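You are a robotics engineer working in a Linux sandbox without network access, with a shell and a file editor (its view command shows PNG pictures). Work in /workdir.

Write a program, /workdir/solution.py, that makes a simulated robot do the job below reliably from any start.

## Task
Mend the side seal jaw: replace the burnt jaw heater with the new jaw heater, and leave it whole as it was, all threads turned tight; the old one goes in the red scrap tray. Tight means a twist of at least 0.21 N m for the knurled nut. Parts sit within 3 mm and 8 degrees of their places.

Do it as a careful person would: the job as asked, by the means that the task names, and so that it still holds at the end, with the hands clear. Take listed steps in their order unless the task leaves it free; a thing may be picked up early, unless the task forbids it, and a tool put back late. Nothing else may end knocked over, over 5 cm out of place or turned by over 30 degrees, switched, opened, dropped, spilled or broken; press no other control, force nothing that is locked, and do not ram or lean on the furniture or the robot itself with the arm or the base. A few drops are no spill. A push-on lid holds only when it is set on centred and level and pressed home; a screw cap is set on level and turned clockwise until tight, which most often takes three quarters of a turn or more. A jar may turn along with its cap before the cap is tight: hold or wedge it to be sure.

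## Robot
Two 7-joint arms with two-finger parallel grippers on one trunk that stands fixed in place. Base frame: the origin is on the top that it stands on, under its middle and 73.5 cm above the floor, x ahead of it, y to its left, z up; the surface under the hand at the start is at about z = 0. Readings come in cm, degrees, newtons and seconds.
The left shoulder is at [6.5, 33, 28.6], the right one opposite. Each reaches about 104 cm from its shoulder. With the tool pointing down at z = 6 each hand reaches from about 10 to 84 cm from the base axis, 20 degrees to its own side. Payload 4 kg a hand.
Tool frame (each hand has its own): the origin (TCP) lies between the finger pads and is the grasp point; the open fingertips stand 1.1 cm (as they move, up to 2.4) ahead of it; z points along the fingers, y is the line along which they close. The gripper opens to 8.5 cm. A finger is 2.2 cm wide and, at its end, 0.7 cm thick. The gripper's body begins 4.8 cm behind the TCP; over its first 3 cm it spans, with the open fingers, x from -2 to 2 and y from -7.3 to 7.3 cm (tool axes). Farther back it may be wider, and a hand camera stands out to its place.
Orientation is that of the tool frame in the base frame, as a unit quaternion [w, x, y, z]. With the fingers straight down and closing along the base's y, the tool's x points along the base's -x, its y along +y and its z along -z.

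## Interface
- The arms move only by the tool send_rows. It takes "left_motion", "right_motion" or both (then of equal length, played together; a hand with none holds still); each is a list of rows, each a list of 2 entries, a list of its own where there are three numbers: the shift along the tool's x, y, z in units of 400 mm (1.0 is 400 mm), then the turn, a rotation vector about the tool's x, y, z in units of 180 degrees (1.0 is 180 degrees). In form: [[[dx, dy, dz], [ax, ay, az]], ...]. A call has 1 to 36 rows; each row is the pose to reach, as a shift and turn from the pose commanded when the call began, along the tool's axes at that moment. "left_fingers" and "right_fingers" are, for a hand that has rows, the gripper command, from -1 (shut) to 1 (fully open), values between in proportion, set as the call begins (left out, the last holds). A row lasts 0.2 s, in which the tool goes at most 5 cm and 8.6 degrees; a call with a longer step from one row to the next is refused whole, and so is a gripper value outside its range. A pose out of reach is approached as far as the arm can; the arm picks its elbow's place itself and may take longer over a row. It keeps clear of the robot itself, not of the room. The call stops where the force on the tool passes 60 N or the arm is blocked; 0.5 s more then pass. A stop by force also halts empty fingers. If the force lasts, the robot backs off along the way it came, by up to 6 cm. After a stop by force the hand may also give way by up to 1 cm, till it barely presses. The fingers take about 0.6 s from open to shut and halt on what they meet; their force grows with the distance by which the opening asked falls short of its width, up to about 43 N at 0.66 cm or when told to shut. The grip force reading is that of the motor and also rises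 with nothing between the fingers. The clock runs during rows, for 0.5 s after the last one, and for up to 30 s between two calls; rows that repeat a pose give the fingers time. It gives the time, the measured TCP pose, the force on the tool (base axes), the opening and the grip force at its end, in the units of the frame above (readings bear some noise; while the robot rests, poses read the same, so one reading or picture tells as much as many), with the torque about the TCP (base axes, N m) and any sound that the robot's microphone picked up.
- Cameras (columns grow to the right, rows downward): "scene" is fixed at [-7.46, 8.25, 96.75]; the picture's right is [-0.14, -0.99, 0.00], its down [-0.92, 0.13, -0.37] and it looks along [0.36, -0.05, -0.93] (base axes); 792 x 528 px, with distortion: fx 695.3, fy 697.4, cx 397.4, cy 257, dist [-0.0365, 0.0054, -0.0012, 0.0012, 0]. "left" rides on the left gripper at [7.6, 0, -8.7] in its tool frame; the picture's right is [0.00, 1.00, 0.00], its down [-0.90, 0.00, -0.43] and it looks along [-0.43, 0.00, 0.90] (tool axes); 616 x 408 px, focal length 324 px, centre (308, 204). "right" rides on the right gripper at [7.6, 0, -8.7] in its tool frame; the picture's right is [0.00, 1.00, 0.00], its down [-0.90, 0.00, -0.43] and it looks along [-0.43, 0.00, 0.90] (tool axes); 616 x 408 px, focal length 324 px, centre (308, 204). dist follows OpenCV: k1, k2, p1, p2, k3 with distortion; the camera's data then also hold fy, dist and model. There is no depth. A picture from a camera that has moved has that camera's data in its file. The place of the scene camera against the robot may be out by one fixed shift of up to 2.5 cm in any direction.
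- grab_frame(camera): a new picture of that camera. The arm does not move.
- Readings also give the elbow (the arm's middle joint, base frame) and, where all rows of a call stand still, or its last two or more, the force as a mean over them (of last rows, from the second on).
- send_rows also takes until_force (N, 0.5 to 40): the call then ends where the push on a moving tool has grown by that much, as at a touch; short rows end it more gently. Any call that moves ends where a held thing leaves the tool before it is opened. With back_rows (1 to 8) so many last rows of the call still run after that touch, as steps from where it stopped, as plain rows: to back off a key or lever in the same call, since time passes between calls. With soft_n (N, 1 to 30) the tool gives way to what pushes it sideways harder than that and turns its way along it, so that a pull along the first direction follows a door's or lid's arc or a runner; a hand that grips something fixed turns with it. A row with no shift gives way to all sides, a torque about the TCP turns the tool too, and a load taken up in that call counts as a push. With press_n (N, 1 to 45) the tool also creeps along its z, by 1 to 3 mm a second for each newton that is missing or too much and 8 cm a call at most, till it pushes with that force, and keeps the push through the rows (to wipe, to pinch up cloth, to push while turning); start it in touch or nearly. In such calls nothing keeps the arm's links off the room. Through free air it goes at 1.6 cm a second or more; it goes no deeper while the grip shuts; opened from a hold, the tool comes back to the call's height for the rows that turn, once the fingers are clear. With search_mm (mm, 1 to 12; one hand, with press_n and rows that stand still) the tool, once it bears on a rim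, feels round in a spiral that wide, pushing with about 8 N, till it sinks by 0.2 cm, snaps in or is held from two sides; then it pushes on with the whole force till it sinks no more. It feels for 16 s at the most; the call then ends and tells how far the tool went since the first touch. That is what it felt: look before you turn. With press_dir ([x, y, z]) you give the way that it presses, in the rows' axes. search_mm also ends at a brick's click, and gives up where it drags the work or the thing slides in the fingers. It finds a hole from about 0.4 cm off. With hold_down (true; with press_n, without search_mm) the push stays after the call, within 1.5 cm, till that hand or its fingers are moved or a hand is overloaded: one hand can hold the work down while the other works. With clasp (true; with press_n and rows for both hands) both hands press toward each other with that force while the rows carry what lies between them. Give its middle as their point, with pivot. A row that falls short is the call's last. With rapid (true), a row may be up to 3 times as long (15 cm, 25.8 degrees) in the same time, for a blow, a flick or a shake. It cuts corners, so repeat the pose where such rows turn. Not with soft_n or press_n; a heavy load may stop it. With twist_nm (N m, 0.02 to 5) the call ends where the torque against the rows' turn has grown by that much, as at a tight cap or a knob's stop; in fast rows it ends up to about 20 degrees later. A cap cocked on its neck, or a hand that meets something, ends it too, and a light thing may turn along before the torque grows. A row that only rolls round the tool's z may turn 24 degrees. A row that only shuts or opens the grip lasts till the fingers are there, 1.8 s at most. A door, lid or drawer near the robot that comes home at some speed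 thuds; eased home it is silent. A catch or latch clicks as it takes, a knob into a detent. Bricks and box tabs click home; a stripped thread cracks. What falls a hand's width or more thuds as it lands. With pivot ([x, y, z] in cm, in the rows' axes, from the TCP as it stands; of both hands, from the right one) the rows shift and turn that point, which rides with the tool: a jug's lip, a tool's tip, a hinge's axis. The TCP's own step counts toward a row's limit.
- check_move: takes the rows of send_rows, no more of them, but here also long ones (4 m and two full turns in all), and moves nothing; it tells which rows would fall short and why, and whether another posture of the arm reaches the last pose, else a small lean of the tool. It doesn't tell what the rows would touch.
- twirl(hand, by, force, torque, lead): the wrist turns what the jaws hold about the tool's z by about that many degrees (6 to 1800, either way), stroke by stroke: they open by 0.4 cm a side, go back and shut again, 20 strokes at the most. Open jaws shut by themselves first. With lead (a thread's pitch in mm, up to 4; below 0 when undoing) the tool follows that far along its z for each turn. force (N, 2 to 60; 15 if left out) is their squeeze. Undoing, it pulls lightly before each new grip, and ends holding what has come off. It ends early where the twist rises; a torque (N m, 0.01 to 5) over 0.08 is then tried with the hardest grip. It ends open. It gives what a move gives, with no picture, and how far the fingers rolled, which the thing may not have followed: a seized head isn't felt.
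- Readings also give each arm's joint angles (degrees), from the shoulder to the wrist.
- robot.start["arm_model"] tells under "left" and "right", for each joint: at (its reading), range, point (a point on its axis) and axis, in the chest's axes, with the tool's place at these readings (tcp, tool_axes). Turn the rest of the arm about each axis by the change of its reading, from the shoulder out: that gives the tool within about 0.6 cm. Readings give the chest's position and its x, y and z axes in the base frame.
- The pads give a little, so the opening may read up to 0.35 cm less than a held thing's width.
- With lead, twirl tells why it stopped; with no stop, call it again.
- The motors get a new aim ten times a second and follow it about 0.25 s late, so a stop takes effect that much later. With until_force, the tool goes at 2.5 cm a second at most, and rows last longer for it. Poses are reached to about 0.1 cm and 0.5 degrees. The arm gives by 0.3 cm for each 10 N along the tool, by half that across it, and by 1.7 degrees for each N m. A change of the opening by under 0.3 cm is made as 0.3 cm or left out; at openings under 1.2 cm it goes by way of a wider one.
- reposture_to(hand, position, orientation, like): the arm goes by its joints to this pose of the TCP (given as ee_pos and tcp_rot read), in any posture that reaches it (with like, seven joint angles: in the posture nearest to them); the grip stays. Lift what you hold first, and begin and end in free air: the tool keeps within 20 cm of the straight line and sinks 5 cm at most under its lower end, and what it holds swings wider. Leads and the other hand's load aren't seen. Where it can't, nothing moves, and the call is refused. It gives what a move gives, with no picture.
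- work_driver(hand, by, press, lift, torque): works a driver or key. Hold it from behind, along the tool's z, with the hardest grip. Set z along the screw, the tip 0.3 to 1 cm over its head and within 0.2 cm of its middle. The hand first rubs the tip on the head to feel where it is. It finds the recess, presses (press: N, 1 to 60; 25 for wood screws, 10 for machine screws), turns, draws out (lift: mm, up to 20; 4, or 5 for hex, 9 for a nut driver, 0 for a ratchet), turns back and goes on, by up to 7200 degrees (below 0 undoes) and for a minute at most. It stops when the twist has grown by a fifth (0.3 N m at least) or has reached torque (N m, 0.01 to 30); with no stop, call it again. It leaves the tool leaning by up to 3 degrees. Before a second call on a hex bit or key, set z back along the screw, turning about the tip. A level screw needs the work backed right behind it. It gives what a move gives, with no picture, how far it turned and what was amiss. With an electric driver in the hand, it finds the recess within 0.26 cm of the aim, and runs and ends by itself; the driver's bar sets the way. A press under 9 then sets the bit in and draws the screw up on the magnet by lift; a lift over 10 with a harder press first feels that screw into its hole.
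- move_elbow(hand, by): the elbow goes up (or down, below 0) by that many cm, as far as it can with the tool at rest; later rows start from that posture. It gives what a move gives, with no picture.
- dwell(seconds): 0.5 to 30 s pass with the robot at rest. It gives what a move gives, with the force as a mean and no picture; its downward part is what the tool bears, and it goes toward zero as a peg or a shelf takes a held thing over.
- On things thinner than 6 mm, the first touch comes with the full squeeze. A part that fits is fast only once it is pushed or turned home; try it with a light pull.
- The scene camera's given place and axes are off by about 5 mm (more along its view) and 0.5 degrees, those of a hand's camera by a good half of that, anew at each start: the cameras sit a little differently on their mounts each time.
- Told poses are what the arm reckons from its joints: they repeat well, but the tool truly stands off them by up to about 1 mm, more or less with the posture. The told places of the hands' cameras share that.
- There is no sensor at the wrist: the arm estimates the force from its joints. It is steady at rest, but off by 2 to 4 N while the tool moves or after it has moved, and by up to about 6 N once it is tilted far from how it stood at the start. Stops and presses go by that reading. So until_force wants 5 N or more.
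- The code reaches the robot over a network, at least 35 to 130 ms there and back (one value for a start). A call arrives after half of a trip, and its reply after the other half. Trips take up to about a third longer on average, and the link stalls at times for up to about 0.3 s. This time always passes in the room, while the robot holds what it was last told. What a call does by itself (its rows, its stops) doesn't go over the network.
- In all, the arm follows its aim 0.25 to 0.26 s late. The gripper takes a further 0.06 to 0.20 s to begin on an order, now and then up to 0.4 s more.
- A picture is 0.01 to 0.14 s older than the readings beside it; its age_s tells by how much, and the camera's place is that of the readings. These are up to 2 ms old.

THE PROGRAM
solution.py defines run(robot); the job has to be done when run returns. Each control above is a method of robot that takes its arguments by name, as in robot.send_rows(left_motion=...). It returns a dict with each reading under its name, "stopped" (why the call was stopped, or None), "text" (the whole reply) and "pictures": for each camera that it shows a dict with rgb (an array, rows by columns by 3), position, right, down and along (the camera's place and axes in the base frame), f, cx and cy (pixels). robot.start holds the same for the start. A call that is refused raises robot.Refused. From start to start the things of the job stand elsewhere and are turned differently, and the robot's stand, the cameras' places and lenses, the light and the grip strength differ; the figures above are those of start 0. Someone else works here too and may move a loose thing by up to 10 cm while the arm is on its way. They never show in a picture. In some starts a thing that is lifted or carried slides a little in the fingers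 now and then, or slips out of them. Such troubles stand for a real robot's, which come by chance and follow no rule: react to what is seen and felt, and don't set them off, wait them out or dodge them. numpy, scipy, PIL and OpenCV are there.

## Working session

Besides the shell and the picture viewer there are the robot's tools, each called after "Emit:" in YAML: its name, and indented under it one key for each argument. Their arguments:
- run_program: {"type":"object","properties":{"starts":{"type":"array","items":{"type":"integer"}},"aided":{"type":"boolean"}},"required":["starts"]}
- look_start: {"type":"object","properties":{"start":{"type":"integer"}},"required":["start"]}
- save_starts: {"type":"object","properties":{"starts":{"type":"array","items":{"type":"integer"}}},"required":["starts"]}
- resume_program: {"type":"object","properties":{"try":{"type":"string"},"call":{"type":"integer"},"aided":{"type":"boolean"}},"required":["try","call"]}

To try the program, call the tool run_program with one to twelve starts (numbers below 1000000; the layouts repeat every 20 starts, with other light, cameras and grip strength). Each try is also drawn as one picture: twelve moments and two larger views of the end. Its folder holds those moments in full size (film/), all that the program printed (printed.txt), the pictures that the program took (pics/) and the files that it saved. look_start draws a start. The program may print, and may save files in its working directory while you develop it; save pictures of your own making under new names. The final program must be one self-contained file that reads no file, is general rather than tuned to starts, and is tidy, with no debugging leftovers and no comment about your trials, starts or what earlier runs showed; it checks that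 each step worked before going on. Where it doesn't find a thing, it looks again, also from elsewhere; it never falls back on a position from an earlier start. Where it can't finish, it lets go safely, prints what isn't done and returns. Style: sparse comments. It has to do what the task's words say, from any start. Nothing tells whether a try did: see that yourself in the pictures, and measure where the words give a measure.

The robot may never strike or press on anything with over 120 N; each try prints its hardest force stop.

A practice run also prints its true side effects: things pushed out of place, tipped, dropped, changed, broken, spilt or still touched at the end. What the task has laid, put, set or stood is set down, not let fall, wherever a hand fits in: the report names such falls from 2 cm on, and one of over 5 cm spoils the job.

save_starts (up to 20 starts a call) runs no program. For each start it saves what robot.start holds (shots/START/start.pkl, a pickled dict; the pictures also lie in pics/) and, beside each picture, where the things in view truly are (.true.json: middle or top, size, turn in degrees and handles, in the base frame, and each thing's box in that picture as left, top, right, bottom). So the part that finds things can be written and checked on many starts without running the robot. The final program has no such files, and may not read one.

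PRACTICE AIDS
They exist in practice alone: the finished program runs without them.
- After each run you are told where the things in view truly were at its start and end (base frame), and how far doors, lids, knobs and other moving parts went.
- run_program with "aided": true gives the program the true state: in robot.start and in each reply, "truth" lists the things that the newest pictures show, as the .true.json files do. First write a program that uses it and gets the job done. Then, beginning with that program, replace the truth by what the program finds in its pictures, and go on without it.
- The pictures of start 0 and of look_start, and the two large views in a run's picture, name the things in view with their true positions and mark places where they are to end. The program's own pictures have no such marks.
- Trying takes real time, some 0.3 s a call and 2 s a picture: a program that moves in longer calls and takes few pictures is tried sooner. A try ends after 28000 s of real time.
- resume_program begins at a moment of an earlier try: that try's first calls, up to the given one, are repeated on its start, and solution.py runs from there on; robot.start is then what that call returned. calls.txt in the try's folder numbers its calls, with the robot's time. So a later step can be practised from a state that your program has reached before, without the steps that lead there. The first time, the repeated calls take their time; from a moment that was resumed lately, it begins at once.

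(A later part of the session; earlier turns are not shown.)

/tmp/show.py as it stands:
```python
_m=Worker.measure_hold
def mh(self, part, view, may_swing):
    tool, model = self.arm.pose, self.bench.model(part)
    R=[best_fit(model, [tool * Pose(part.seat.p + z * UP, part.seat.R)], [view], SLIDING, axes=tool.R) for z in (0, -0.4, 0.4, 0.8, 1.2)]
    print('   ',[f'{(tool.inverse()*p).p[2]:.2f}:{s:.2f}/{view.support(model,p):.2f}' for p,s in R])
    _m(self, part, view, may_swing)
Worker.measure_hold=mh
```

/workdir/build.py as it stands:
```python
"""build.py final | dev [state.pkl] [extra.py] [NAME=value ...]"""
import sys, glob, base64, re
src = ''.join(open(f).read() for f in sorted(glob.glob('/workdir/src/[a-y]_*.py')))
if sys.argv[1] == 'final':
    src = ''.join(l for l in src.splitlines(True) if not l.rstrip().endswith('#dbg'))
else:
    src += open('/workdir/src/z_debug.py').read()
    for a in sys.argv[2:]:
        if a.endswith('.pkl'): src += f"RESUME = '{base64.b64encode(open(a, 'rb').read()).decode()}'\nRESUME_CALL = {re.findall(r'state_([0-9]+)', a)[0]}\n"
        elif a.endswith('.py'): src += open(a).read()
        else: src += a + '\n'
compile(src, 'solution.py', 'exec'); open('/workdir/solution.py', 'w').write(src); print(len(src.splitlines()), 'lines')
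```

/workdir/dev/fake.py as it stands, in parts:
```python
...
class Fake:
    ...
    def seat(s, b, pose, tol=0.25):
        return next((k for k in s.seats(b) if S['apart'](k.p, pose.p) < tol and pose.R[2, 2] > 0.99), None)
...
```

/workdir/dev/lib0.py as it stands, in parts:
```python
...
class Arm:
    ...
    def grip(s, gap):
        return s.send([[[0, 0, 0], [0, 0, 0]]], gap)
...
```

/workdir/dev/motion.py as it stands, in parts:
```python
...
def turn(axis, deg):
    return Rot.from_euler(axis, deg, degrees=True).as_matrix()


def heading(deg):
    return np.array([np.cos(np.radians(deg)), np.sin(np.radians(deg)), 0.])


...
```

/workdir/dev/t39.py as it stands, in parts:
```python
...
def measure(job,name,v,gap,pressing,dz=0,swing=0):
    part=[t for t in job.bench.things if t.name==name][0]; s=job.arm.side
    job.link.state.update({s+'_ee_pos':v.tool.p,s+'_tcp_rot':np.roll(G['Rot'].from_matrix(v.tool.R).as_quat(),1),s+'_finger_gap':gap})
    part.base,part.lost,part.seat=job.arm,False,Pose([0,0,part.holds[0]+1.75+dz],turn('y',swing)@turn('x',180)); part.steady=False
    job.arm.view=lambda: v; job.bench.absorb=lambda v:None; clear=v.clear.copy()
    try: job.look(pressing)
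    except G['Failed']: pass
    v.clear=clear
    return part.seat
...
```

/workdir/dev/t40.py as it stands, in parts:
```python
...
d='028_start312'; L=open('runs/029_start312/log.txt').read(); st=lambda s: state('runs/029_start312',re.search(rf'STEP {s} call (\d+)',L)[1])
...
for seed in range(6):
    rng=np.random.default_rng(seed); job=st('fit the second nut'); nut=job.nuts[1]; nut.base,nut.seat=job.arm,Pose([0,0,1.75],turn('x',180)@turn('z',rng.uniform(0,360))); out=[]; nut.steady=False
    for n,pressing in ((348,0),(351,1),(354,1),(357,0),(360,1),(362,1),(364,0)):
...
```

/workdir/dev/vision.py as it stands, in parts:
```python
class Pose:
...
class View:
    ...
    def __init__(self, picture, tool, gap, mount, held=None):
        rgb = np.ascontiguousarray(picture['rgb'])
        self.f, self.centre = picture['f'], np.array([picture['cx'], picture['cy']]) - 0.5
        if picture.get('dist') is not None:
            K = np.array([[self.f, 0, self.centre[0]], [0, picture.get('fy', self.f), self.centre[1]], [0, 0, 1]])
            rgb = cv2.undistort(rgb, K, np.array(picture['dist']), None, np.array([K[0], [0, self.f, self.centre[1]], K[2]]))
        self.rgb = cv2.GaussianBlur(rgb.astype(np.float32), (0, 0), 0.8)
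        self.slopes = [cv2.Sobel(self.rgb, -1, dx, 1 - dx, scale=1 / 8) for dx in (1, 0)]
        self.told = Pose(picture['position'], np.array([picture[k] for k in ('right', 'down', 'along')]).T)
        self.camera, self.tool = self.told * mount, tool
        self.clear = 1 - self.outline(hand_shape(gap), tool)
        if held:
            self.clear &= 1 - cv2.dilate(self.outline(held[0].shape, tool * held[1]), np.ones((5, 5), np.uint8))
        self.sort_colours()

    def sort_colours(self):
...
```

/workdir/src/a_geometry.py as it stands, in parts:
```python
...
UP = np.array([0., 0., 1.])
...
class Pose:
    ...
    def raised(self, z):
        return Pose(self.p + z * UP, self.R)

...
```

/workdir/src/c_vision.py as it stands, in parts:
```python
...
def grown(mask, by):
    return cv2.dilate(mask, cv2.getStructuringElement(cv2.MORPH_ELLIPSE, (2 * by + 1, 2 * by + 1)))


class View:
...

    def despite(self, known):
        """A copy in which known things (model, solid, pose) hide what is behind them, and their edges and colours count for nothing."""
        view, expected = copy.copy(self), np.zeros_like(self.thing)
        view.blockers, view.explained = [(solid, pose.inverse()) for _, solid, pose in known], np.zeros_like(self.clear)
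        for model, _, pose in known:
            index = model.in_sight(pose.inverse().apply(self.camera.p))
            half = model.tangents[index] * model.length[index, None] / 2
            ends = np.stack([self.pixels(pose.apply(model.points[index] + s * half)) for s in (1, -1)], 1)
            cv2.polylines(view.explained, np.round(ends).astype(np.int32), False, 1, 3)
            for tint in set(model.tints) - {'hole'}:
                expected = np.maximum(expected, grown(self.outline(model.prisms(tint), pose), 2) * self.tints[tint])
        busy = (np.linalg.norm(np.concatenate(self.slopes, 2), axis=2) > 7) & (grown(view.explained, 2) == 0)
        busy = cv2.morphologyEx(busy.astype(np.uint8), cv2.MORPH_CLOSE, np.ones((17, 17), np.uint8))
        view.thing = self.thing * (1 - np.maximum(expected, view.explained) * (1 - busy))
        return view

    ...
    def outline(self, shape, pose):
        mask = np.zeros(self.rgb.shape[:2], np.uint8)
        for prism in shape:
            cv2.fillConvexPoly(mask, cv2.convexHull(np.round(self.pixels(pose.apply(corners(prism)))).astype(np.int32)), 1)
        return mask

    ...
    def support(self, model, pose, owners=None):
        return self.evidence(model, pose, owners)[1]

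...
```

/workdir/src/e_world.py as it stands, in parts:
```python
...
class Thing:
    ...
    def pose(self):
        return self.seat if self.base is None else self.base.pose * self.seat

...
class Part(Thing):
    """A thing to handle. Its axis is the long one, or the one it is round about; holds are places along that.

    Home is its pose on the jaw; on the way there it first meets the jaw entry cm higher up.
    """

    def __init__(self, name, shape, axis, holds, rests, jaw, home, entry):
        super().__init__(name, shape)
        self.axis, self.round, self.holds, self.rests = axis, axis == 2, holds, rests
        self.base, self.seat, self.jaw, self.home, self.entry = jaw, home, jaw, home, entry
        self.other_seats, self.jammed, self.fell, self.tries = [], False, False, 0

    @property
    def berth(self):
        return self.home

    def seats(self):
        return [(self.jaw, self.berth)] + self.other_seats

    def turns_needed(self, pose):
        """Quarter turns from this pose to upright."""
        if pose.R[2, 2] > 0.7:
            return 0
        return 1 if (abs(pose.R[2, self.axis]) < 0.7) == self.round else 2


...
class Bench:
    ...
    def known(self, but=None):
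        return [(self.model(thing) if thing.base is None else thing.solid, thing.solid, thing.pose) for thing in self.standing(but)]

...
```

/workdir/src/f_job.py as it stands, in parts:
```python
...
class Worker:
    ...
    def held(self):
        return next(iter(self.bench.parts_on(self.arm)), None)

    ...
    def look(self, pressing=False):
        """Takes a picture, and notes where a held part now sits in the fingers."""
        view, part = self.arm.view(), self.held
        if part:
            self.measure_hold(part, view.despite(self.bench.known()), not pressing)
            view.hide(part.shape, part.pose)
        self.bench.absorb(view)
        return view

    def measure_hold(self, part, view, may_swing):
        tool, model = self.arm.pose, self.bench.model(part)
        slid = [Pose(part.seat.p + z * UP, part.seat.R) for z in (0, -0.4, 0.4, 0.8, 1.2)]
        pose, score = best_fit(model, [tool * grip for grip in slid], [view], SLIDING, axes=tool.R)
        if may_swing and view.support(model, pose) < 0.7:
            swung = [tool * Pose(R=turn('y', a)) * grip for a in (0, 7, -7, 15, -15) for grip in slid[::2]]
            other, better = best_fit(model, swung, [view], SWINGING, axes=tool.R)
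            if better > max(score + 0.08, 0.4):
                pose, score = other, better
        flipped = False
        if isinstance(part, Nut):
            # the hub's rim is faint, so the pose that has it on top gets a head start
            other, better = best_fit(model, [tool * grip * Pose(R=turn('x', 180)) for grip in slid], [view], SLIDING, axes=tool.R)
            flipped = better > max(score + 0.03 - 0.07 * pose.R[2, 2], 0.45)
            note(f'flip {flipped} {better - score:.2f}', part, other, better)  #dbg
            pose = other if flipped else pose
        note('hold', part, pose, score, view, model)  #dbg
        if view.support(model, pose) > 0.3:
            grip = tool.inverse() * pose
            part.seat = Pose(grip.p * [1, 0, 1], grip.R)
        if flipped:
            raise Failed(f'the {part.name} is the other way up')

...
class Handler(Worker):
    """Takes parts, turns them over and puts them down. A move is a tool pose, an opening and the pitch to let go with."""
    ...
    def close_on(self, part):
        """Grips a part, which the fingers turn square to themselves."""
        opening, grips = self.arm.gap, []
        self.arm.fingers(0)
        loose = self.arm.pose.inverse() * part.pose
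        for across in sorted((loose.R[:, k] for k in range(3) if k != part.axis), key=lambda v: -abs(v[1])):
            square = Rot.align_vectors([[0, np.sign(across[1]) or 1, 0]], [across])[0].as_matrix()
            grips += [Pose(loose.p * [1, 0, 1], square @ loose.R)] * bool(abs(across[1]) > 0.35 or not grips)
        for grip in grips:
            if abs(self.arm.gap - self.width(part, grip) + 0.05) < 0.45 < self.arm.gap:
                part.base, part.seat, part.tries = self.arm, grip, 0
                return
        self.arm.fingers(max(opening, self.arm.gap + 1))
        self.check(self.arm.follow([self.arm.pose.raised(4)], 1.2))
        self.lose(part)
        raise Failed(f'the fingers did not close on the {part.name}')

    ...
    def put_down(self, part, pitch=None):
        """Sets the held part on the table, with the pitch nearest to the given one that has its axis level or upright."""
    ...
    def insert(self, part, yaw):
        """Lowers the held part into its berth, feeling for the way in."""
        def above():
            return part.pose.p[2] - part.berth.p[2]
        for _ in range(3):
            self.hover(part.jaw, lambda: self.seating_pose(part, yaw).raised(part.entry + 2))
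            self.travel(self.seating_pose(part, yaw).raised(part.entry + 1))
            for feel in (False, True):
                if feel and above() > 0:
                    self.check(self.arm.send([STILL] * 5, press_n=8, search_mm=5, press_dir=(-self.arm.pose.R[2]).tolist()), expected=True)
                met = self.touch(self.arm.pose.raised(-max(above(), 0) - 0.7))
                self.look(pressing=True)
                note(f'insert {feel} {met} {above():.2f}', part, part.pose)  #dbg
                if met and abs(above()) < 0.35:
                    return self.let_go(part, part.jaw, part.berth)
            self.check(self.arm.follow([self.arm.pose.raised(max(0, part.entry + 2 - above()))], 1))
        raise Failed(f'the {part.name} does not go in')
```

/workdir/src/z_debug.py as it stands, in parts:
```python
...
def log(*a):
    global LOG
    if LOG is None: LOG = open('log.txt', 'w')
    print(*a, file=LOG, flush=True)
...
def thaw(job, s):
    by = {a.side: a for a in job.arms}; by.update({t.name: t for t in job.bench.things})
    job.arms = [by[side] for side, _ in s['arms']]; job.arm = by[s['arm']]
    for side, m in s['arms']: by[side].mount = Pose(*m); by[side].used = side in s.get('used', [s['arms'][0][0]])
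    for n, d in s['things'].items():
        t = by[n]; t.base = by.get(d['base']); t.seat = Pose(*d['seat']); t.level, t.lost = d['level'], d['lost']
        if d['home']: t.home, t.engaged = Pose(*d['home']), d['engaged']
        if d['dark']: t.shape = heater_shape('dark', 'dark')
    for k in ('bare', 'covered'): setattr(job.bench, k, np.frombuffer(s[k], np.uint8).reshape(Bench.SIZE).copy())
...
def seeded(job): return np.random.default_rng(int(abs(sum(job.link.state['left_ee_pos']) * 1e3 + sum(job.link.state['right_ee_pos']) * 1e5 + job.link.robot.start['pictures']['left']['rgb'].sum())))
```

```bash
cd /workdir && python3 - <<'E'
def sub(p,a,b):
    s=open(p).read(); assert s.count(a)==1,(p,a); open(p,'w').write(s.replace(a,b))
sub('src/c_vision.py','''    def despite(self, known):
        """A copy in which known things (model, solid, pose) hide what is behind them, and their edges and colours count for nothing."""
        view, expected = copy.copy(self), np.zeros_like(self.thing)
''','''    def despite(self, known, held=None):
        """A copy in which known things (model, solid, pose) hide what is behind them, and their edges and colours count for nothing.

        A held part is in front of them all.
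        """
        view, expected = copy.copy(self), np.zeros_like(self.thing)
''')
sub('src/c_vision.py','''        busy = (np.linalg.norm(''','''        if held:
            covered = grown(self.outline(held.shape, held.pose), 2) > 0
            view.explained[covered] = expected[covered] = 0
        busy = (np.linalg.norm(''')
sub('src/e_world.py','''    Home is its pose on the jaw; on the way there it first meets the jaw entry cm higher up.
''','''    Home is its pose on the jaw; on the way there it first meets the jaw entry cm higher up.
    Grip is its seat in the fingers as they closed. While it is steady, it hangs straight under them and can only slide.
''')
sub('src/e_world.py','''[], False, False, 0
''','''[], False, False, 0
        self.grip, self.steady = None, False
''')
sub('src/f_job.py','view.despite(self.bench.known()), not pressing)','view.despite(self.bench.known(), part), pressing)')
sub('src/f_job.py','''view, may_swing):
        tool, model = self.arm.pose, self.bench.model(part)
        slid = [Pose(part.seat.p + z * UP, part.seat.R) for z in (0, -0.4, 0.4, 0.8, 1.2)]
''','''view, pressing):
        tool, model = self.arm.pose, self.bench.model(part)
        slid = [part.seat.raised(z) for z in (0, -0.4, 0.4)]
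        if not pressing:
            slid += [part.seat.raised(0.8)] + [part.grip.raised(z) for z in (0, 0.4, 0.8, 1.2)]
''')
sub('src/f_job.py','''        if may_swing and view.support(model, pose) < 0.7:
            swung = [tool * Pose(R=turn('y', a)) * grip for a in (0, 7, -7, 15, -15) for grip in slid[::2]]
''','''        if not pressing and view.support(model, pose) < (0.3 if part.steady else 0.7):
            swung = [tool * Pose(R=turn('y', a)) * part.seat.raised(z) for a in (0, 7, -7, 15, -15) for z in (0, 0.4, 1.2)]
''')
sub('src/f_job.py','if isinstance(part, Nut):','if isinstance(part, Nut) and not pressing:')
sub('src/f_job.py','''                part.base, part.seat, part.tries = self.arm, grip, 0
''','''                part.steady = part.level and min(part.pose.R[2, 2], -grip.R[2, 2]) > 0.99 and abs(grip.p[0]) < 0.3
                part.base, part.seat, part.grip, part.tries = self.arm, grip, grip, 0
''')
sub('src/f_job.py','''        """Lowers the held part into its berth, feeling for the way in."""''','''        """Lowers the held part into its berth, feeling for the way in; failing that, puts it down for a fresh grip."""''')
sub('src/f_job.py','''part.entry + 2 - above()))], 1))
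''','''part.entry + 2 - above()))], 1))
            part.steady = False
        self.put_down(part)
''')
sub('src/z_debug.py',"t.seat = Pose(*d['seat']);","t.seat = t.grip = Pose(*d['seat']);")
sub('dev/t39.py',"part.steady=False","part.steady=bool(os.environ.get('STEADY')); part.grip=part.seat")
sub('dev/t40.py',"nut.steady=False","nut.steady=False; nut.grip=nut.seat")
E
python3 dev/t40.py /tmp/show.py | head -8; python3 dev/t39.py
```

```text
[14, 18, 21, 26] [ 0.10726059  0.09856753 -0.21969168] [ 0.10761912  0.0705061  -0.21354114]
    ['1.86:0.47/0.57', '1.85:0.50/0.61', '1.88:0.46/0.55', '2.96:0.17/0.17', '3.00:0.17/0.17']
    ['1.91:0.46/0.57', '1.88:0.46/0.58', '1.93:0.46/0.57', '3.13:0.14/0.16', '3.15:0.14/0.16']
    ['1.89:0.47/0.59', '1.87:0.47/0.59', '1.90:0.47/0.59', '3.08:0.32/0.39', '3.10:0.29/0.35']
    ['1.93:0.40/0.43', '1.91:0.43/0.48', '1.95:0.40/0.43', '3.09:0.22/0.23', '3.09:0.23/0.24']
    ['1.79:0.58/0.77', '1.78:0.58/0.77', '1.80:0.58/0.77', '3.16:0.20/0.18', '3.20:0.19/0.18']
    ['1.76:0.60/0.80', '1.75:0.60/0.80', '1.76:0.60/0.80', '2.42:0.07/0.09', '3.21:0.28/0.31']
    ['1.77:0.61/0.75', '1.76:0.61/0.75', '1.77:0.61/0.75', '3.05:0.19/0.20', '3.11:0.18/0.18']
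('028_start315', 218, False, [0.03, 0.0, 4.45], np.float64(0.0))
('028_start315', 230, False, [-0.03, -0.0, 4.51], np.float64(0.0))
('028_start315', 240, False, [-0.07, -0.0, 4.51], np.float64(-0.0))
('028_start312', 348, False, [-0.08, 0.0, 1.89], np.float64(-0.0))
('028_start312', 354, True, [-0.05, 0.0, 1.85], np.float64(-3.0))
('028_start312', 360, True, [-0.06, 0.0, 1.86], np.float64(-3.0))
('028_start312', 362, True, [-0.03, 0.0, 1.84], np.float64(-3.0))
('028_start312', 370, True, [-0.04, 0.0, 1.89], np.float64(-3.0))
('028_start312', 385, True, [-0.02, 0.0, 1.87], np.float64(-3.0))
heater False 0 37 bad: [('207', 25, 0.26, 0.0), ('303', 25, 0.28, 0.0)]
heater False -0.5 37 bad: [('207', 25, 0.29, 0.0)]
heater False -0.9 37 bad: [('207', 25, 0.26, 0.0)]
heater True 0 17 bad: []
heater True -0.5 17 bad: [('213', 35, -0.5, 0.0), ('315', 32, -0.5, 0.0)]
nut False 0 72 bad: [('204', 12, -0.15, -2.7), ('219', 12, -0.17, -3.2), ('224', 46, -0.06, -2.3), ('303', 12, -0.11, -2.5), ('304', 12, -0.04, -2.1), ('316', 8, -0.08, -3.0)]
nut False -0.5 72 bad: [('204', 12, -0.16, -2.7), ('216', 63, -0.06, -3.5)]
nut False -0.9 72 bad: [('204', 12, -0.12, -2.3), ('216', 8, -0.1, -2.4), ('216', 63, -0.06, -3.3), ('219', 12, -0.18, -3.2), ('304', 12, -0.05, -2.2)]
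nut True 0 43 bad: []
nut True -0.5 43 bad: []
bar False 0 36 bad: []
bar False -0.5 36 bad: []
bar False -0.9 36 bad: []
bar True 0 19 bad: []
bar True -0.5 19 bad: []
guard False 0 36 bad: []
guard False -0.5 36 bad: []
guard False -0.9 36 bad: []
guard True 0 18 bad: []
guard True -0.5 18 bad: []
```

```bash
cd /workdir && cat dev/x_inject.py && cat > dev/x_miss.py <<'E'
MAX_CLOCK = 2200
MISS = {}
_seating, _put = Handler.seating_pose, Handler.put_down
def seating(self, part, yaw):
    tool = _seating(self, part, yaw)
    return Pose(tool.p + self.jaw.pose.R @ MISS.get(part.name, np.zeros(3)), tool.R)
def put(self, part, pitch=None):
    if COUNT['step'].startswith('fit'): MISS.pop(part.name, None)
    return _put(self, part, pitch)
Handler.seating_pose, Handler.put_down = seating, put
def experiment(job, todo):
    rng = seeded(job)
    MISS['new heater'] = 1.15 * heading(rng.choice([70, 110, -70, -110]))
    MISS[rng.choice(['terminal bar', 'heat guard', 'first nut', 'second nut'])] = 0.9 * heading(rng.choice([0, 180]))
    log('MISS', MISS)
    return todo
E
python3 build.py dev dev/x_miss.py
```

```text
MAX_CLOCK = 2400
def experiment(job, todo):
    rng = seeded(job); parts = [*job.nuts, job.guard, job.bar, job.burnt, job.new]
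    for k in rng.choice(6, 2, replace=False):
        part = parts[k]; nth = 1 if k > 3 else int(rng.integers(1, 3))
        PLAN[(part.name, nth)] = rng.uniform(10, 60) if k > 3 else rng.uniform(6, 24)
    log('PLAN', PLAN); print('PLAN', PLAN)
    return todo
1634 lines
```

Emit:
run_program:
  starts: [41,46,52,55,58,49]
  aided: true

```text
start 41: the program ran to its end; ended at 1038 s after 453 calls; force stops 0; side effects: none; picture: runs/030_start41/film.png
truly, at the start (base frame, cm): side seal jaw middle [40.8, 9.5, 7.2], turned -115.0 degrees; jaw heater middle [51.0, -6.6, 5.0], turned -119.0 degrees; jaw heater middle [39.9, 7.6, 7.2], turned -115.0 degrees; heat probe middle [40.8, 9.5, 7.9], turned -115.0 degrees; terminal bar middle [40.8, 9.5, 11.8], turned -115.0 degrees; heat guard middle [40.8, 9.5, 11.5], turned -115.0 degrees; knurled nut middle [42.8, 13.6, 13.7], turned -115.0 degrees; knurled nut middle [38.9, 5.3, 13.7], turned -115.0 degrees; burnt jaw heater middle [41.7, 11.4, 7.2], turned -115.0 degrees; heater holder middle [47.8, -12.5, 1.7], turned -119.0 degrees; scrap tray middle [30.5, -17.0, 2.5], turned -90.0 degrees; leaflet middle [66.3, 9.5, 13.3], turned -89.0 degrees
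truly, at the end (base frame, cm): side seal jaw middle [40.8, 9.4, 7.2], turned -115.0 degrees; jaw heater middle [41.7, 11.4, 7.2], turned 55.0 degrees; jaw heater middle [40.0, 7.5, 7.2], turned -115.0 degrees; heat probe middle [40.9, 9.4, 7.9], turned -115.0 degrees; terminal bar middle [40.9, 9.3, 11.7], turned -115.0 degrees; heat guard middle [40.9, 9.3, 11.5], turned -115.0 degrees; knurled nut middle [42.8, 13.6, 13.7], turned -116.0 degrees; knurled nut middle [38.9, 5.3, 13.7], turned 54.0 degrees; burnt jaw heater middle [30.4, -18.7, 1.1], turned -120.0 degrees; red scrap tray top [30.5, -17.0, 0.4], turned -90.0 degrees; leaflet middle [66.3, 9.5, 13.3], turned -89.0 degrees; heater holder middle [47.8, -12.5, 1.7], turned -119.0 degrees; scrap tray middle [30.5, -17.0, 2.5], turned -90.0 degrees
the new heater does not go in; trying again
the heat guard does not go in; trying again
the second nut slipped out of the fingers; trying again
The heater is replaced and both nuts are tight.

start 46: the program ran to its end; ended at 1030 s after 472 calls; force stops 0; side effects: none; picture: runs/030_start46/film.png
truly, at the start (base frame, cm): side seal jaw middle [13.2, 3.5, 7.2], turned -71.0 degrees; jaw heater middle [36.4, -8.8, 5.0], turned -81.0 degrees; jaw heater middle [13.9, 1.6, 7.2], turned -71.0 degrees; terminal bar middle [13.2, 3.5, 11.8], turned -71.0 degrees; heat guard middle [13.2, 3.5, 11.5], turned -71.0 degrees; knurled nut middle [11.7, 7.9, 13.7], turned -71.0 degrees; knurled nut middle [14.8, -0.8, 13.7], turned -71.0 degrees; leaflet middle [55.7, -1.0, 13.3], turned -90.0 degrees; heater holder middle [37.5, -15.5, 1.7], turned -81.0 degrees; scrap tray middle [20.5, -22.0, 2.5], turned -90.0 degrees
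truly, at the end (base frame, cm): side seal jaw middle [13.3, 3.5, 7.2], turned -71.0 degrees; jaw heater middle [12.6, 5.5, 7.2], turned -93.0 degrees; jaw heater middle [14.0, 1.5, 7.2], turned -71.0 degrees; terminal bar middle [13.3, 3.5, 11.7], turned -70.0 degrees; heat guard middle [13.4, 3.5, 11.5], turned -71.0 degrees; knurled nut middle [11.8, 7.8, 13.7], turned -160.0 degrees; knurled nut middle [14.8, -0.8, 13.7], turned 172.0 degrees; burnt jaw heater middle [20.4, -24.0, 1.1], turned -167.0 degrees; red scrap tray top [20.5, -22.0, 0.4], turned -90.0 degrees; scrap tray middle [20.5, -22.0, 2.5], turned -90.0 degrees; heater holder middle [37.5, -15.5, 1.7], turned -81.0 degrees
the new heater does not go in; trying again
the first nut is not between the fingers; trying again
the second nut does not go in; trying again
The heater is replaced and both nuts are tight.

start 52: the program ran to its end; ended at 1106 s after 482 calls; force stops 0; side effects: none; picture: runs/030_start52/film.png
truly, at the start (base frame, cm): side seal jaw middle [42.2, 4.0, 7.2], turned -106.0 degrees; jaw heater middle [40.2, -14.6, 5.0], turned -68.0 degrees; jaw heater middle [41.6, 2.0, 7.2], turned -106.0 degrees; heat probe middle [42.2, 4.0, 7.9], turned -106.0 degrees; terminal bar middle [42.2, 4.0, 11.8], turned -106.0 degrees; heat guard middle [42.2, 4.0, 11.5], turned -106.0 degrees; knurled nut middle [43.5, 8.4, 13.7], turned -106.0 degrees; knurled nut middle [40.9, -0.4, 13.7], turned -106.0 degrees; burnt jaw heater middle [42.8, 6.0, 7.2], turned -106.0 degrees; heater holder middle [42.7, -20.8, 1.7], turned -68.0 degrees; leaflet middle [60.5, 9.6, 13.3], turned -90.0 degrees; scrap tray middle [22.7, -6.9, 2.5], turned 47.0 degrees
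truly, at the end (base frame, cm): side seal jaw middle [42.1, 4.1, 7.2], turned -106.0 degrees; jaw heater middle [42.6, 6.2, 7.2], turned -168.0 degrees; jaw heater middle [41.4, 2.1, 7.2], turned -106.0 degrees; heat probe middle [42.0, 4.2, 7.9], turned -106.0 degrees; terminal bar middle [42.1, 4.1, 11.7], turned -106.0 degrees; heat guard middle [42.0, 4.2, 11.5], turned -107.0 degrees; knurled nut middle [43.3, 8.6, 13.7], turned -130.0 degrees; knurled nut middle [40.8, -0.3, 13.7], turned -4.0 degrees; leaflet middle [60.5, 9.6, 13.3], turned -90.0 degrees; scrap tray middle [22.7, -6.9, 2.5], turned 47.0 degrees; heater holder middle [42.7, -20.8, 1.7], turned -68.0 degrees
the new heater does not go in; trying again
the terminal bar slipped out of the fingers; trying again
the heat guard does not go in; trying again
The heater is replaced and both nuts are tight.

start 55: the program ran to its end; ended at 1346 s after 473 calls; force stops 0; side effects: none; picture: runs/030_start55/film.png
truly, at the start (base frame, cm): side seal jaw middle [33.4, 0.2, 7.2], turned -168.0 degrees; jaw heater middle [47.0, -16.3, 5.0], turned -107.0 degrees; jaw heater middle [31.4, -0.2, 7.2], turned -168.0 degrees; heat probe middle [33.4, 0.2, 7.9], turned -168.0 degrees; terminal bar middle [33.4, 0.2, 11.8], turned -168.0 degrees; heat guard middle [33.4, 0.2, 11.5], turned -168.0 degrees; knurled nut middle [37.9, 1.2, 13.7], turned -168.0 degrees; knurled nut middle [28.9, -0.8, 13.7], turned -168.0 degrees; burnt jaw heater middle [35.5, 0.6, 7.2], turned -168.0 degrees; red scrap tray top [30.5, -27.0, 0.4], turned -90.0 degrees; scrap tray middle [30.5, -27.0, 2.5], turned -90.0 degrees; heater holder middle [45.0, -22.8, 1.7], turned -107.0 degrees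; leaflet middle [63.0, -5.0, 13.3], turned -94.0 degrees
truly, at the end (base frame, cm): 
the new heater does not go in; trying again
the second nut is not between the fingers; trying again
the second nut is not between the fingers; trying again
the second nut is not between the fingers; trying again
the second nut is not between the fingers; trying again
the second nut is not between the fingers; trying again
the second nut is not between the fingers; trying again
the second nut is not between the fingers; trying again
the second nut is not between the fingers; trying again
Stopped: it fails again and again. Not done: fit the second nut.

start 58: the program ran to its end; ended at 1482 s after 738 calls; force stops 0; side effects: none; picture: runs/030_start58/film.png
truly, at the start (base frame, cm): side seal jaw middle [30.6, 30.0, 7.2], turned -47.0 degrees; jaw heater middle [46.7, -1.5, 5.0], turned -93.0 degrees; jaw heater middle [32.0, 28.5, 7.2], turned -47.0 degrees; heat probe middle [30.6, 30.0, 7.9], turned -47.0 degrees; terminal bar middle [30.6, 30.0, 11.8], turned -47.0 degrees; heat guard middle [30.6, 30.0, 11.5], turned -47.0 degrees; knurled nut middle [27.4, 33.4, 13.7], turned -47.0 degrees; knurled nut middle [33.7, 26.6, 13.7], turned -47.0 degrees; burnt jaw heater middle [29.1, 31.5, 7.2], turned -47.0 degrees; red scrap tray top [33.1, 0.2, 0.4], turned 75.0 degrees; scrap tray middle [33.1, 0.2, 2.5], turned 75.0 degrees; heater holder middle [46.3, -8.2, 1.7], turned -93.0 degrees; leaflet middle [59.8, 24.9, 13.3], turned -84.0 degrees
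truly, at the end (base frame, cm): side seal jaw middle [30.6, 30.0, 7.2], turned -47.0 degrees; jaw heater middle [24.7, 73.3, 0.7], turned 96.0 degrees; jaw heater middle [32.0, 28.4, 7.2], turned -47.0 degrees; heat probe middle [30.6, 30.0, 7.9], turned -47.0 degrees; terminal bar middle [20.6, 9.4, 0.8], turned -77.0 degrees; heat guard middle [29.5, 48.5, 1.4], turned 13.0 degrees; knurled nut middle [37.2, 18.1, 0.8], turned 65.0 degrees; burnt jaw heater middle [33.4, 1.8, 1.1], turned 23.0 degrees; red scrap tray top [33.1, 0.2, 0.4], turned 75.0 degrees
the new heater does not go in; trying again
the new heater slipped out of the fingers; trying again
the new heater did not meet the table; trying again
the new heater did not meet the table; trying again
the new heater did not meet the table; trying again
the new heater stays awkward; trying again
the new heater stays awkward; trying again
the new heater stays awkward; trying again
Stopped: it fails again and again. Not done: fit the new heater; fit the terminal bar; fit the heat guard; fit the first nut; fit the second nut.

start 49: the program ran to its end; ended at 998 s after 417 calls; force stops 0; side effects: none; picture: runs/030_start49/film.png
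truly, at the start (base frame, cm): side seal jaw middle [22.7, 16.3, 7.2], turned -138.0 degrees; jaw heater middle [51.0, -9.7, 5.0], turned -118.0 degrees; jaw heater middle [21.2, 14.9, 7.2], turned -138.0 degrees; heat probe middle [22.7, 16.3, 7.9], turned -138.0 degrees; terminal bar middle [22.7, 16.3, 11.8], turned -138.0 degrees; heat guard middle [22.7, 16.3, 11.5], turned -138.0 degrees; knurled nut middle [26.1, 19.4, 13.7], turned -138.0 degrees; knurled nut middle [19.4, 13.2, 13.7], turned -138.0 degrees; burnt jaw heater middle [24.3, 17.7, 7.2], turned -138.0 degrees; red scrap tray top [30.5, -12.0, 0.4], turned -90.0 degrees; scrap tray middle [30.5, -12.0, 2.5], turned -90.0 degrees; heater holder middle [47.8, -15.7, 1.7], turned -118.0 degrees; leaflet middle [59.0, 20.8, 13.3], turned -94.0 degrees
truly, at the end (base frame, cm): side seal jaw middle [22.8, 16.3, 7.2], turned -138.0 degrees; jaw heater middle [24.4, 17.7, 7.2], turned 32.0 degrees; jaw heater middle [21.3, 14.8, 7.2], turned -138.0 degrees; heat probe middle [22.8, 16.3, 7.9], turned -138.0 degrees; terminal bar middle [22.8, 16.2, 11.7], turned -138.0 degrees; heat guard middle [22.8, 16.2, 11.5], turned -138.0 degrees; knurled nut middle [26.2, 19.4, 13.7], turned 122.0 degrees; knurled nut middle [19.4, 13.2, 13.7], turned 57.0 degrees; burnt jaw heater middle [30.4, -9.8, 1.1], turned 82.0 degrees; red scrap tray top [30.5, -12.0, 0.4], turned -90.0 degrees; scrap tray middle [30.5, -12.0, 2.5], turned -90.0 degrees; leaflet middle [59.0, 20.8, 13.3], turned -94.0 degrees
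the new heater does not go in; trying again
the heat guard does not go in; trying again
The heater is replaced and both nuts are tight.
```

```bash
cd /workdir && grep -n "MISS\|STEP\|OOPS" runs/030_start55/log.txt | cut -c1-200; awk '/STEP fit the second nut/{f=1} f' runs/030_start55/log.txt | grep -v "^    \|File\|^$" | cut -c1-185 | head -110
```

```text
1:MISS {'new heater': array([ 0.39332316, -1.08064651,  0.        ]), np.str_('second nut'): array([-9.00000000e-01,  1.10218212e-16,  0.00000000e+00])}
2:STEP find the jaw, the heater holder and the tray call 0 t 0.0
17:STEP measure the jaw call 8 t 30.7
28:STEP take off the first nut call 16 t 42.8
52:STEP take off the second nut call 64 t 170.8
78:STEP take off the heat guard call 114 t 301.0
100:STEP take off the terminal bar call 131 t 331.1
120:STEP pick out the burnt heater call 146 t 359.6
126:STEP scrap the burnt heater call 149 t 365.3
156:STEP fit the new heater call 171 t 399.9
222:OOPS the new heater does not go in call 215
261:STEP fit the terminal bar call 234 t 535.6
289:STEP fit the heat guard call 252 t 567.4
316:STEP fit the first nut call 269 t 598.0
358:STEP fit the second nut call 326 t 745.1
395:OOPS the second nut is not between the fingers call 351
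426:OOPS the second nut is not between the fingers call 394
457:OOPS the second nut is not between the fingers call 407
488:OOPS the second nut is not between the fingers call 420
519:OOPS the second nut is not between the fingers call 433
550:OOPS the second nut is not between the fingers call 446
581:OOPS the second nut is not between the fingers call 459
612:OOPS the second nut is not between the fingers call 472
626:OOPS it fails again and again call 472
STEP fit the second nut call 326 t 745.1
  327 t748.0 send_rows l n7 [20.62, -5.05, 16.88] yp[-204.0, -0.0] g5.57 F[-0.2, 0.6, 0.1] J[90, 24, 29, 107, -14, 53, -31]   
  328 t749.4 send_rows l n4 [20.56, -4.83, 9.59] yp[-204.0, -0.0] g5.57 F[0.9, 1.4, 1.7] J[87, 31, 26, 112, -20, 41, -25]   
  329 t749.4 grab_frame l n [20.56, -4.83, 9.59] yp[-204.0, -0.0] g5.57 F[0.9, 1.4, 1.7] J[87, 31, 26, 112, -20, 41, -25]   view 64
sight second nut [20.56, -4.91, 0.81] u [-0.0, 0.0, 1.0] score 0.72 sup 0.77 err [0.06, -0.01, 0.01] tilt 0
  330 t750.6 send_rows l n2 [20.58, -4.91, 13.22] yp[-204.0, -0.0] g5.57 F[-0.5, 2.0, -1.1] J[89, 27, 28, 110, -17, 47, -28]   
  331 t754.1 send_rows l n11 [20.44, -4.88, 13.11] yp[81.0, 0.0] g4.97 F[0.9, 0.9, 0.4] J[74, 26, 7, 109, -4, 45, 35]   
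  332 t755.7 send_rows l n4 [20.54, -4.93, 5.97] yp[81.0, -0.0] g4.97 F[-1.3, 0.8, -0.2] J[73, 34, 7, 114, -7, 33, 37]   
  333 t757.6 send_rows l n7 [20.62, -4.87, 2.61] yp[81.0, -0.0] g4.97 F[-0.1, 1.0, 2.1] J[72, 38, 5, 114, -8, 27, 38] until_force   
  334 t757.6 grab_frame l n [20.62, -4.87, 2.61] yp[81.0, -0.0] g4.97 F[-0.1, 1.0, 2.1] J[72, 38, 5, 114, -8, 27, 38]   view 65
shows second nut 0.70 second nut [20.49, -4.87, 0.8] u [0.0, 0.0, 1.0] score 0.66 sup 0.70 err [-0.01, 0.03, 0.0] tilt 0
  335 t758.9 send_rows l n1 [20.62, -4.88, 2.62] yp[81.0, -0.0] g2.81 F[-0.1, 0.8, 2.1] J[72, 38, 5, 114, -8, 27, 38]   
  336 t761.5 send_rows l n10 [20.55, -4.89, 13.65] yp[81.0, 0.0] g2.81 F[1.0, 0.7, -2.0] J[75, 26, 9, 109, -5, 46, 35]   
  337 t765.3 send_rows l n16 [28.08, -1.0, 18.92] yp[-169.0, -0.0] g2.81 F[-1.5, 0.4, -0.4] J[85, 23, 39, 106, -17, 57, -51]   
  338 t765.3 grab_frame l n [28.08, -1.0, 18.92] yp[-169.0, -0.0] g2.81 F[-1.5, 0.4, -0.4] J[85, 23, 39, 106, -17, 57, -51]   view 66
flip False -0.30 second nut [28.1, -1.02, 17.5] u [0.0, 0.0, -1.0] score 0.49  err [-0.0, -0.02, 0.4] tilt 0 BIG
hold second nut [28.11, -1.01, 17.09] u [-0.0, -0.0, 1.0] score 0.79 sup 0.86 err [0.01, -0.01, -0.01] tilt 0
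sight jaw [33.52, 0.19, -0.0] u [0.0, -0.0, 1.0] score 0.79 sup 0.79 err [0.02, -0.01, 0.0] tilt 0 dyaw 0.4
  339 t766.5 send_rows l n1 [28.22, -1.0, 18.05] yp[-169.0, 0.0] g2.81 F[-0.4, 1.6, 0.1] J[84, 24, 38, 106, -18, 55, -50]   
  340 t768.7 send_rows l n14 [28.13, -0.97, 17.0] yp[-169.0, 0.0] g2.81 F[-0.3, 2.7, 1.5] J[84, 25, 37, 107, -19, 54, -49] until_force stopped in row 8 (left hand): the force on the too
  341 t768.7 grab_frame l n [28.13, -0.97, 17.0] yp[-169.0, 0.0] g2.81 F[-0.3, 2.7, 1.5] J[84, 25, 37, 107, -19, 54, -49]   view 67
hold second nut [28.11, -0.96, 15.1] u [0.01, 0.0, 1.0] score 0.64 sup 0.76 err [-0.09, 0.04, -0.1] tilt 1
insert False True 0.80 second nut [28.12, -0.98, 15.1] u [0.01, 0.0, 1.0] score 0.00  err [-0.08, 0.02, -0.1] tilt 1
  342 t773.6 send_rows l n5 [27.73, -1.13, 16.44] yp[-169.0, 0.0] g2.81 F[-0.1, 0.8, 0.8] J[84, 25, 37, 108, -19, 54, -50] search_mm stopped in row 5 (left hand): it sank and bears agai
  343 t774.8 send_rows l n5 [27.73, -1.14, 16.4] yp[-169.0, 0.0] g2.81 F[0.5, 0.2, -0.4] J[84, 26, 37, 108, -19, 53, -50] until_force stopped in row 3 (left hand): the force on the tool
  344 t774.8 grab_frame l n [27.73, -1.14, 16.4] yp[-169.0, 0.0] g2.81 F[0.5, 0.2, -0.4] J[84, 26, 37, 108, -19, 53, -50]   view 68
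hold second nut [27.66, -1.16, 14.43] u [0.0, -0.0, 1.0] score 0.42 sup 0.43 err [-0.14, 0.04, -0.17] tilt 8
insert True True 0.13 second nut [27.66, -1.15, 14.43] u [0.0, -0.0, 1.0] score 0.00  err [-0.14, 0.05, -0.17] tilt 8
  345 t775.9 send_rows l n1 [27.73, -1.14, 16.4] yp[-169.0, 0.0] g3.89 F[0.6, 0.2, 0.2] J[84, 26, 37, 108, -19, 53, -50]  thud 
  346 t776.9 send_rows l n2 [27.76, -1.19, 19.13] yp[-169.0, -0.0] g3.89 F[-0.2, 2.4, -1.9] J[85, 23, 38, 105, -16, 58, -52]   
  347 t778.2 send_rows l n4 [33.51, 0.29, 20.04] yp[-168.0, 0.0] g5.47 F[-0.9, 0.7, -0.8] J[76, 25, 38, 100, -18, 61, -44]   
  348 t778.2 grab_frame l n [33.51, 0.29, 20.04] yp[-168.0, 0.0] g5.47 F[-0.9, 0.7, -0.8] J[76, 25, 38, 100, -18, 61, -44]   view 69
sight jaw [33.51, 0.17, -0.0] u [0.0, -0.0, 1.0] score 0.80 sup 0.77 
  349 t779.6 send_rows l n3 [29.07, -0.91, 19.55] yp[-169.0, -0.0] g3.79 F[0.9, 0.9, 0.4] J[83, 23, 37, 104, -16, 58, -51]   
  350 t781.8 send_rows l n8 [29.0, -0.82, 16.04] yp[-169.0, 0.0] g3.79 F[0.1, 2.3, 0.0] J[82, 26, 36, 107, -19, 53, -47] until_force   
  351 t781.8 grab_frame l n [29.0, -0.82, 16.04] yp[-169.0, 0.0] g3.79 F[0.1, 2.3, 0.0] J[82, 26, 36, 107, -19, 53, -47]   view 70
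shows second nut 0.03 jaw [33.5, 0.18, -0.0] u [0.0, -0.0, 1.0] score 0.67 sup 0.60 
OOPS the second nut is not between the fingers call 351
Traceback (most recent call last):
<run_path>.Failed: the second nut is not between the fingers
  352 t782.9 send_rows l n2 [28.99, -0.8, 19.05] yp[-169.0, 0.0] g3.79 F[1.5, 0.5, -1.6] J[83, 23, 37, 105, -17, 58, -50]   
  353 t784.1 send_rows l n3 [33.48, 0.23, 19.97] yp[-168.0, 0.0] g5.47 F[-1.1, 0.9, -0.8] J[76, 25, 37, 100, -17, 61, -45]   
  354 t784.1 grab_frame l n [33.48, 0.23, 19.97] yp[-168.0, 0.0] g5.47 F[-1.1, 0.9, -0.8] J[76, 25, 37, 100, -17, 61, -45]   view 71
sight jaw [33.51, 0.15, -0.0] u [0.0, -0.0, 1.0] score 0.81 sup 0.78 
  355 t785.5 send_rows l n3 [29.02, -0.9, 19.61] yp[-169.0, -0.0] g3.79 F[2.2, 0.3, -0.4] J[84, 23, 38, 104, -16, 58, -50]   
  356 t787.6 send_rows l n8 [29.05, -0.78, 15.98] yp[-169.0, 0.0] g3.79 F[-0.4, 2.3, 1.3] J[81, 26, 36, 107, -19, 53, -47] until_force   
  357 t787.6 grab_frame l n [29.05, -0.78, 15.98] yp[-169.0, 0.0] g3.79 F[-0.4, 2.3, 1.3] J[81, 26, 36, 107, -19, 53, -47]   view 72
shows second nut 0.02 jaw [33.48, 0.15, -0.0] u [0.0, -0.0, 1.0] score 0.67 sup 0.59 
  388 t932.9 twirl l n [28.95, -0.76, 15.52] yp[11.0, -0.0] g1.27 F[0.5, 0.7, 0.7] J[23, 32, -47, 106, 28, 55, 86]   
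  389 t933.9 send_rows l n2 [28.91, -0.76, 18.5] yp[11.0, -0.0] g1.27 F[-0.2, 1.0, -1.9] J[22, 30, -49, 103, 26, 59, 88]   
  390 t939.7 send_rows l n26 [33.49, 0.18, 19.99] yp[-167.0, 0.0] g5.52 F[-0.3, -0.1, -1.6] J[48, 22, -3, 99, 1, 58, -64]   
  391 t939.7 grab_frame l n [33.49, 0.18, 19.99] yp[-167.0, 0.0] g5.52 F[-0.3, -0.1, -1.6] J[48, 22, -3, 99, 1, 58, -64]   view 73
sight jaw [33.49, 0.17, -0.0] u [0.0, -0.0, 1.0] score 0.81 sup 0.77 
  392 t941.1 send_rows l n3 [29.05, -0.8, 18.96] yp[-169.0, -0.0] g3.84 F[1.6, 2.7, -1.0] J[52, 21, -4, 104, 2, 55, -68]   
  393 t943.3 send_rows l n8 [29.0, -0.81, 15.35] yp[-169.0, 0.0] g3.84 F[1.9, 0.9, 1.6] J[52, 24, -4, 107, 2, 49, -69] until_force   
  394 t943.3 grab_frame l n [29.0, -0.81, 15.35] yp[-169.0, 0.0] g3.84 F[1.9, 0.9, 1.6] J[52, 24, -4, 107, 2, 49, -69]   view 74
shows second nut 0.08 jaw [33.5, 0.18, -0.0] u [0.0, -0.0, 1.0] score 0.65 sup 0.61 
OOPS the second nut is not between the fingers call 394
Traceback (most recent call last):
<run_path>.Failed: the second nut is not between the fingers
  395 t944.5 send_rows l n2 [29.0, -0.79, 18.57] yp[-169.0, 0.0] g3.84 F[-0.3, -0.9, -1.4] J[52, 22, -4, 104, 2, 54, -68]   
  396 t945.6 send_rows l n3 [33.56, 0.2, 19.99] yp[-168.0, 0.0] g5.52 F[-0.3, 0.1, -0.9] J[47, 23, -3, 99, 1, 58, -63]   
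  397 t945.6 grab_frame l n [33.56, 0.2, 19.99] yp[-168.0, 0.0] g5.52 F[-0.3, 0.1, -0.9] J[47, 23, -3, 99, 1, 58, -63]   view 75
sight jaw [33.51, 0.17, -0.0] u [0.0, -0.0, 1.0] score 0.82 sup 0.79 
  398 t947.0 send_rows l n3 [28.93, -0.81, 18.95] yp[-169.0, 0.0] g3.84 F[1.2, 2.9, -1.8] J[52, 21, -4, 104, 2, 55, -68]   
  399 t949.0 send_rows l n7 [29.12, -0.82, 15.42] yp[-169.0, -0.0] g3.84 F[1.2, 0.2, -0.2] J[52, 24, -4, 107, 2, 49, -69] until_force   
  400 t949.0 grab_frame l n [29.12, -0.82, 15.42] yp[-169.0, -0.0] g3.84 F[1.2, 0.2, -0.2] J[52, 24, -4, 107, 2, 49, -69]   view 76
shows second nut 0.16 jaw [33.5, 0.18, -0.0] u [0.0, -0.0, 1.0] score 0.69 sup 0.62 
  401 t998.1 twirl l n [28.91, -0.76, 15.59] yp[11.0, 0.0] g1.27 F[1.5, 1.3, -1.9] J[22, 33, -49, 106, 30, 55, 84]   
  402 t999.1 send_rows l n2 [28.93, -0.81, 18.56] yp[11.0, 0.0] g1.27 F[1.0, 1.7, -1.4] J[21, 30, -51, 103, 27, 59, 87]   
  403 t1004.9 send_rows l n26 [33.5, 0.25, 19.92] yp[-168.0, -0.0] g5.52 F[0.3, 1.3, -1.7] J[47, 23, -4, 99, 2, 58, -64]   
  404 t1004.9 grab_frame l n [33.5, 0.25, 19.92] yp[-168.0, -0.0] g5.52 F[0.3, 1.3, -1.7] J[47, 23, -4, 99, 2, 58, -64]   view 77
sight jaw [33.48, 0.17, -0.0] u [0.0, -0.0, 1.0] score 0.84 sup 0.80 
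  405 t1006.2 send_rows l n3 [28.97, -0.79, 19.06] yp[-169.0, 0.0] g3.84 F[1.0, 0.5, -1.3] J[51, 21, -6, 103, 2, 56, -69]   
  406 t1008.4 send_rows l n8 [29.07, -0.84, 15.36] yp[-169.0, 0.0] g3.84 F[1.0, 0.7, -0.1] J[51, 24, -6, 107, 3, 49, -70] until_force   
  407 t1008.4 grab_frame l n [29.07, -0.84, 15.36] yp[-169.0, 0.0] g3.84 F[1.0, 0.7, -0.1] J[51, 24, -6, 107, 3, 49, -70]   view 78
shows second nut 0.11 jaw [33.49, 0.16, -0.0] u [0.0, -0.0, 1.0] score 0.68 sup 0.61 
OOPS the second nut is not between the fingers call 407
Traceback (most recent call last):
<run_path>.Failed: the second nut is not between the fingers
  408 t1009.6 send_rows l n2 [28.97, -0.83, 18.54] yp[-169.0, 0.0] g3.84 F[1.5, 1.2, -1.5] J[51, 22, -6, 104, 2, 54, -69]   
  409 t1010.7 send_rows l n3 [33.52, 0.13, 20.03] yp[-168.0, -0.0] g5.52 F[-0.1, 0.5, -1.6] J[47, 23, -4, 99, 2, 59, -64]   
  410 t1010.7 grab_frame l n [33.52, 0.13, 20.03] yp[-168.0, -0.0] g5.52 F[-0.1, 0.5, -1.6] J[47, 23, -4, 99, 2, 59, -64]   view 79
sight jaw [33.48, 0.16, -0.0] u [0.0, -0.0, 1.0] score 0.82 sup 0.78 
  411 t1012.2 send_rows l n3 [28.96, -0.8, 18.9] yp[-169.0, 0.0] g3.84 F[1.6, 0.5, -1.2] J[51, 21, -6, 104, 2, 55, -69]   
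  412 t1014.1 send_rows l n7 [29.07, -0.88, 15.41] yp[-169.0, 0.0] g3.84 F[1.5, 0.6, 2.0] J[51, 24, -6, 107, 3, 49, -69] until_force   
  413 t1014.1 grab_frame l n [29.07, -0.88, 15.41] yp[-169.0, 0.0] g3.84 F[1.5, 0.6, 2.0] J[51, 24, -6, 107, 3, 49, -69]   view 80
shows second nut 0.11 jaw [33.53, 0.17, -0.0] u [0.0, -0.0, 1.0] score 0.66 sup 0.58 
  414 t1062.9 twirl l n [28.95, -0.75, 15.65] yp[11.0, 1.0] g1.27 F[0.8, 2.3, -0.9] J[22, 33, -50, 106, 30, 55, 84]   
  415 t1063.9 send_rows l n2 [28.93, -0.69, 18.5] yp[11.0, 1.0] g1.27 F[0.4, 1.0, -2.2] J[20, 30, -52, 104, 28, 59, 86]   
  416 t1069.7 send_rows l n26 [33.5, 0.08, 19.97] yp[-168.0, 0.0] g5.47 F[0.1, 1.8, -0.9] J[46, 23, -5, 99, 2, 58, -64]   
  417 t1069.7 grab_frame l n [33.5, 0.08, 19.97] yp[-168.0, 0.0] g5.47 F[0.1, 1.8, -0.9] J[46, 23, -5, 99, 2, 58, -64]   view 81
sight jaw [33.46, 0.18, -0.0] u [0.0, -0.0, 1.0] score 0.82 sup 0.77 
  418 t1071.1 send_rows l n3 [28.95, -0.75, 18.93] yp[-169.0, -0.0] g3.77 F[0.8, 0.8, 0.5] J[51, 21, -6, 104, 3, 55, -70]   
  419 t1073.0 send_rows l n7 [29.03, -0.8, 15.39] yp[-169.0, 0.0] g3.77 F[1.5, 2.4, 1.5] J[51, 24, -6, 107, 3, 49, -70] until_force   
  420 t1073.0 grab_frame l n [29.03, -0.8, 15.39] yp[-169.0, 0.0] g3.77 F[1.5, 2.4, 1.5] J[51, 24, -6, 107, 3, 49, -70]   view 82
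shows second nut 0.10 jaw [33.49, 0.17, -0.0] u [0.0, -0.0, 1.0] score 0.68 sup 0.62 
OOPS the second nut is not between the fingers call 420
Traceback (most recent call last):
<run_path>.Failed: the second nut is not between the fingers
  421 t1074.2 send_rows l n2 [28.99, -0.82, 18.54] yp[-169.0, 0.0] g3.77 F[0.6, 2.7, -2.6] J[51, 22, -6, 104, 2, 54, -69]   
  422 t1075.4 send_rows l n3 [33.45, 0.14, 19.99] yp[-168.0, 0.0] g5.47 F[-2.0, 1.1, -1.3] J[46, 23, -5, 99, 2, 58, -64]   
  423 t1075.4 grab_frame l n [33.45, 0.14, 19.99] yp[-168.0, 0.0] g5.47 F[-2.0, 1.1, -1.3] J[46, 23, -5, 99, 2, 58, -64]   view 83
sight jaw [33.49, 0.15, -0.0] u [0.0, -0.0, 1.0] score 0.82 sup 0.78 
  424 t1076.8 send_rows l n3 [29.02, -0.78, 18.93] yp[-169.0, -0.0] g3.77 F[1.4, 1.0, -1.3] J[51, 21, -6, 104, 3, 55, -70]   
  425 t1078.8 send_rows l n7 [29.05, -0.87, 15.44] yp[-169.0, -0.0] g3.77 F[0.0, 1.1, 0.0] J[51, 24, -6, 107, 3, 49, -70] until_force   
  426 t1078.8 grab_frame l n [29.05, -0.87, 15.44] yp[-169.0, -0.0] g3.77 F[0.0, 1.1, 0.0] J[51, 24, -6, 107, 3, 49, -70]   view 84
shows second nut 0.09 jaw [33.5, 0.16, -0.0] u [0.0, -0.0, 1.0] score 0.69 sup 0.60 
  427 t1127.2 twirl l n [28.97, -0.74, 15.61] yp[11.0, -0.0] g1.27 F[-0.9, 2.7, -0.5] J[22, 33, -50, 106, 30, 55, 84]   
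  428 t1128.2 send_rows l n2 [28.98, -0.75, 18.48] yp[11.0, -0.0] g1.27 F[0.3, 1.7, -1.4] J[20, 31, -52, 103, 28, 60, 86]   
```

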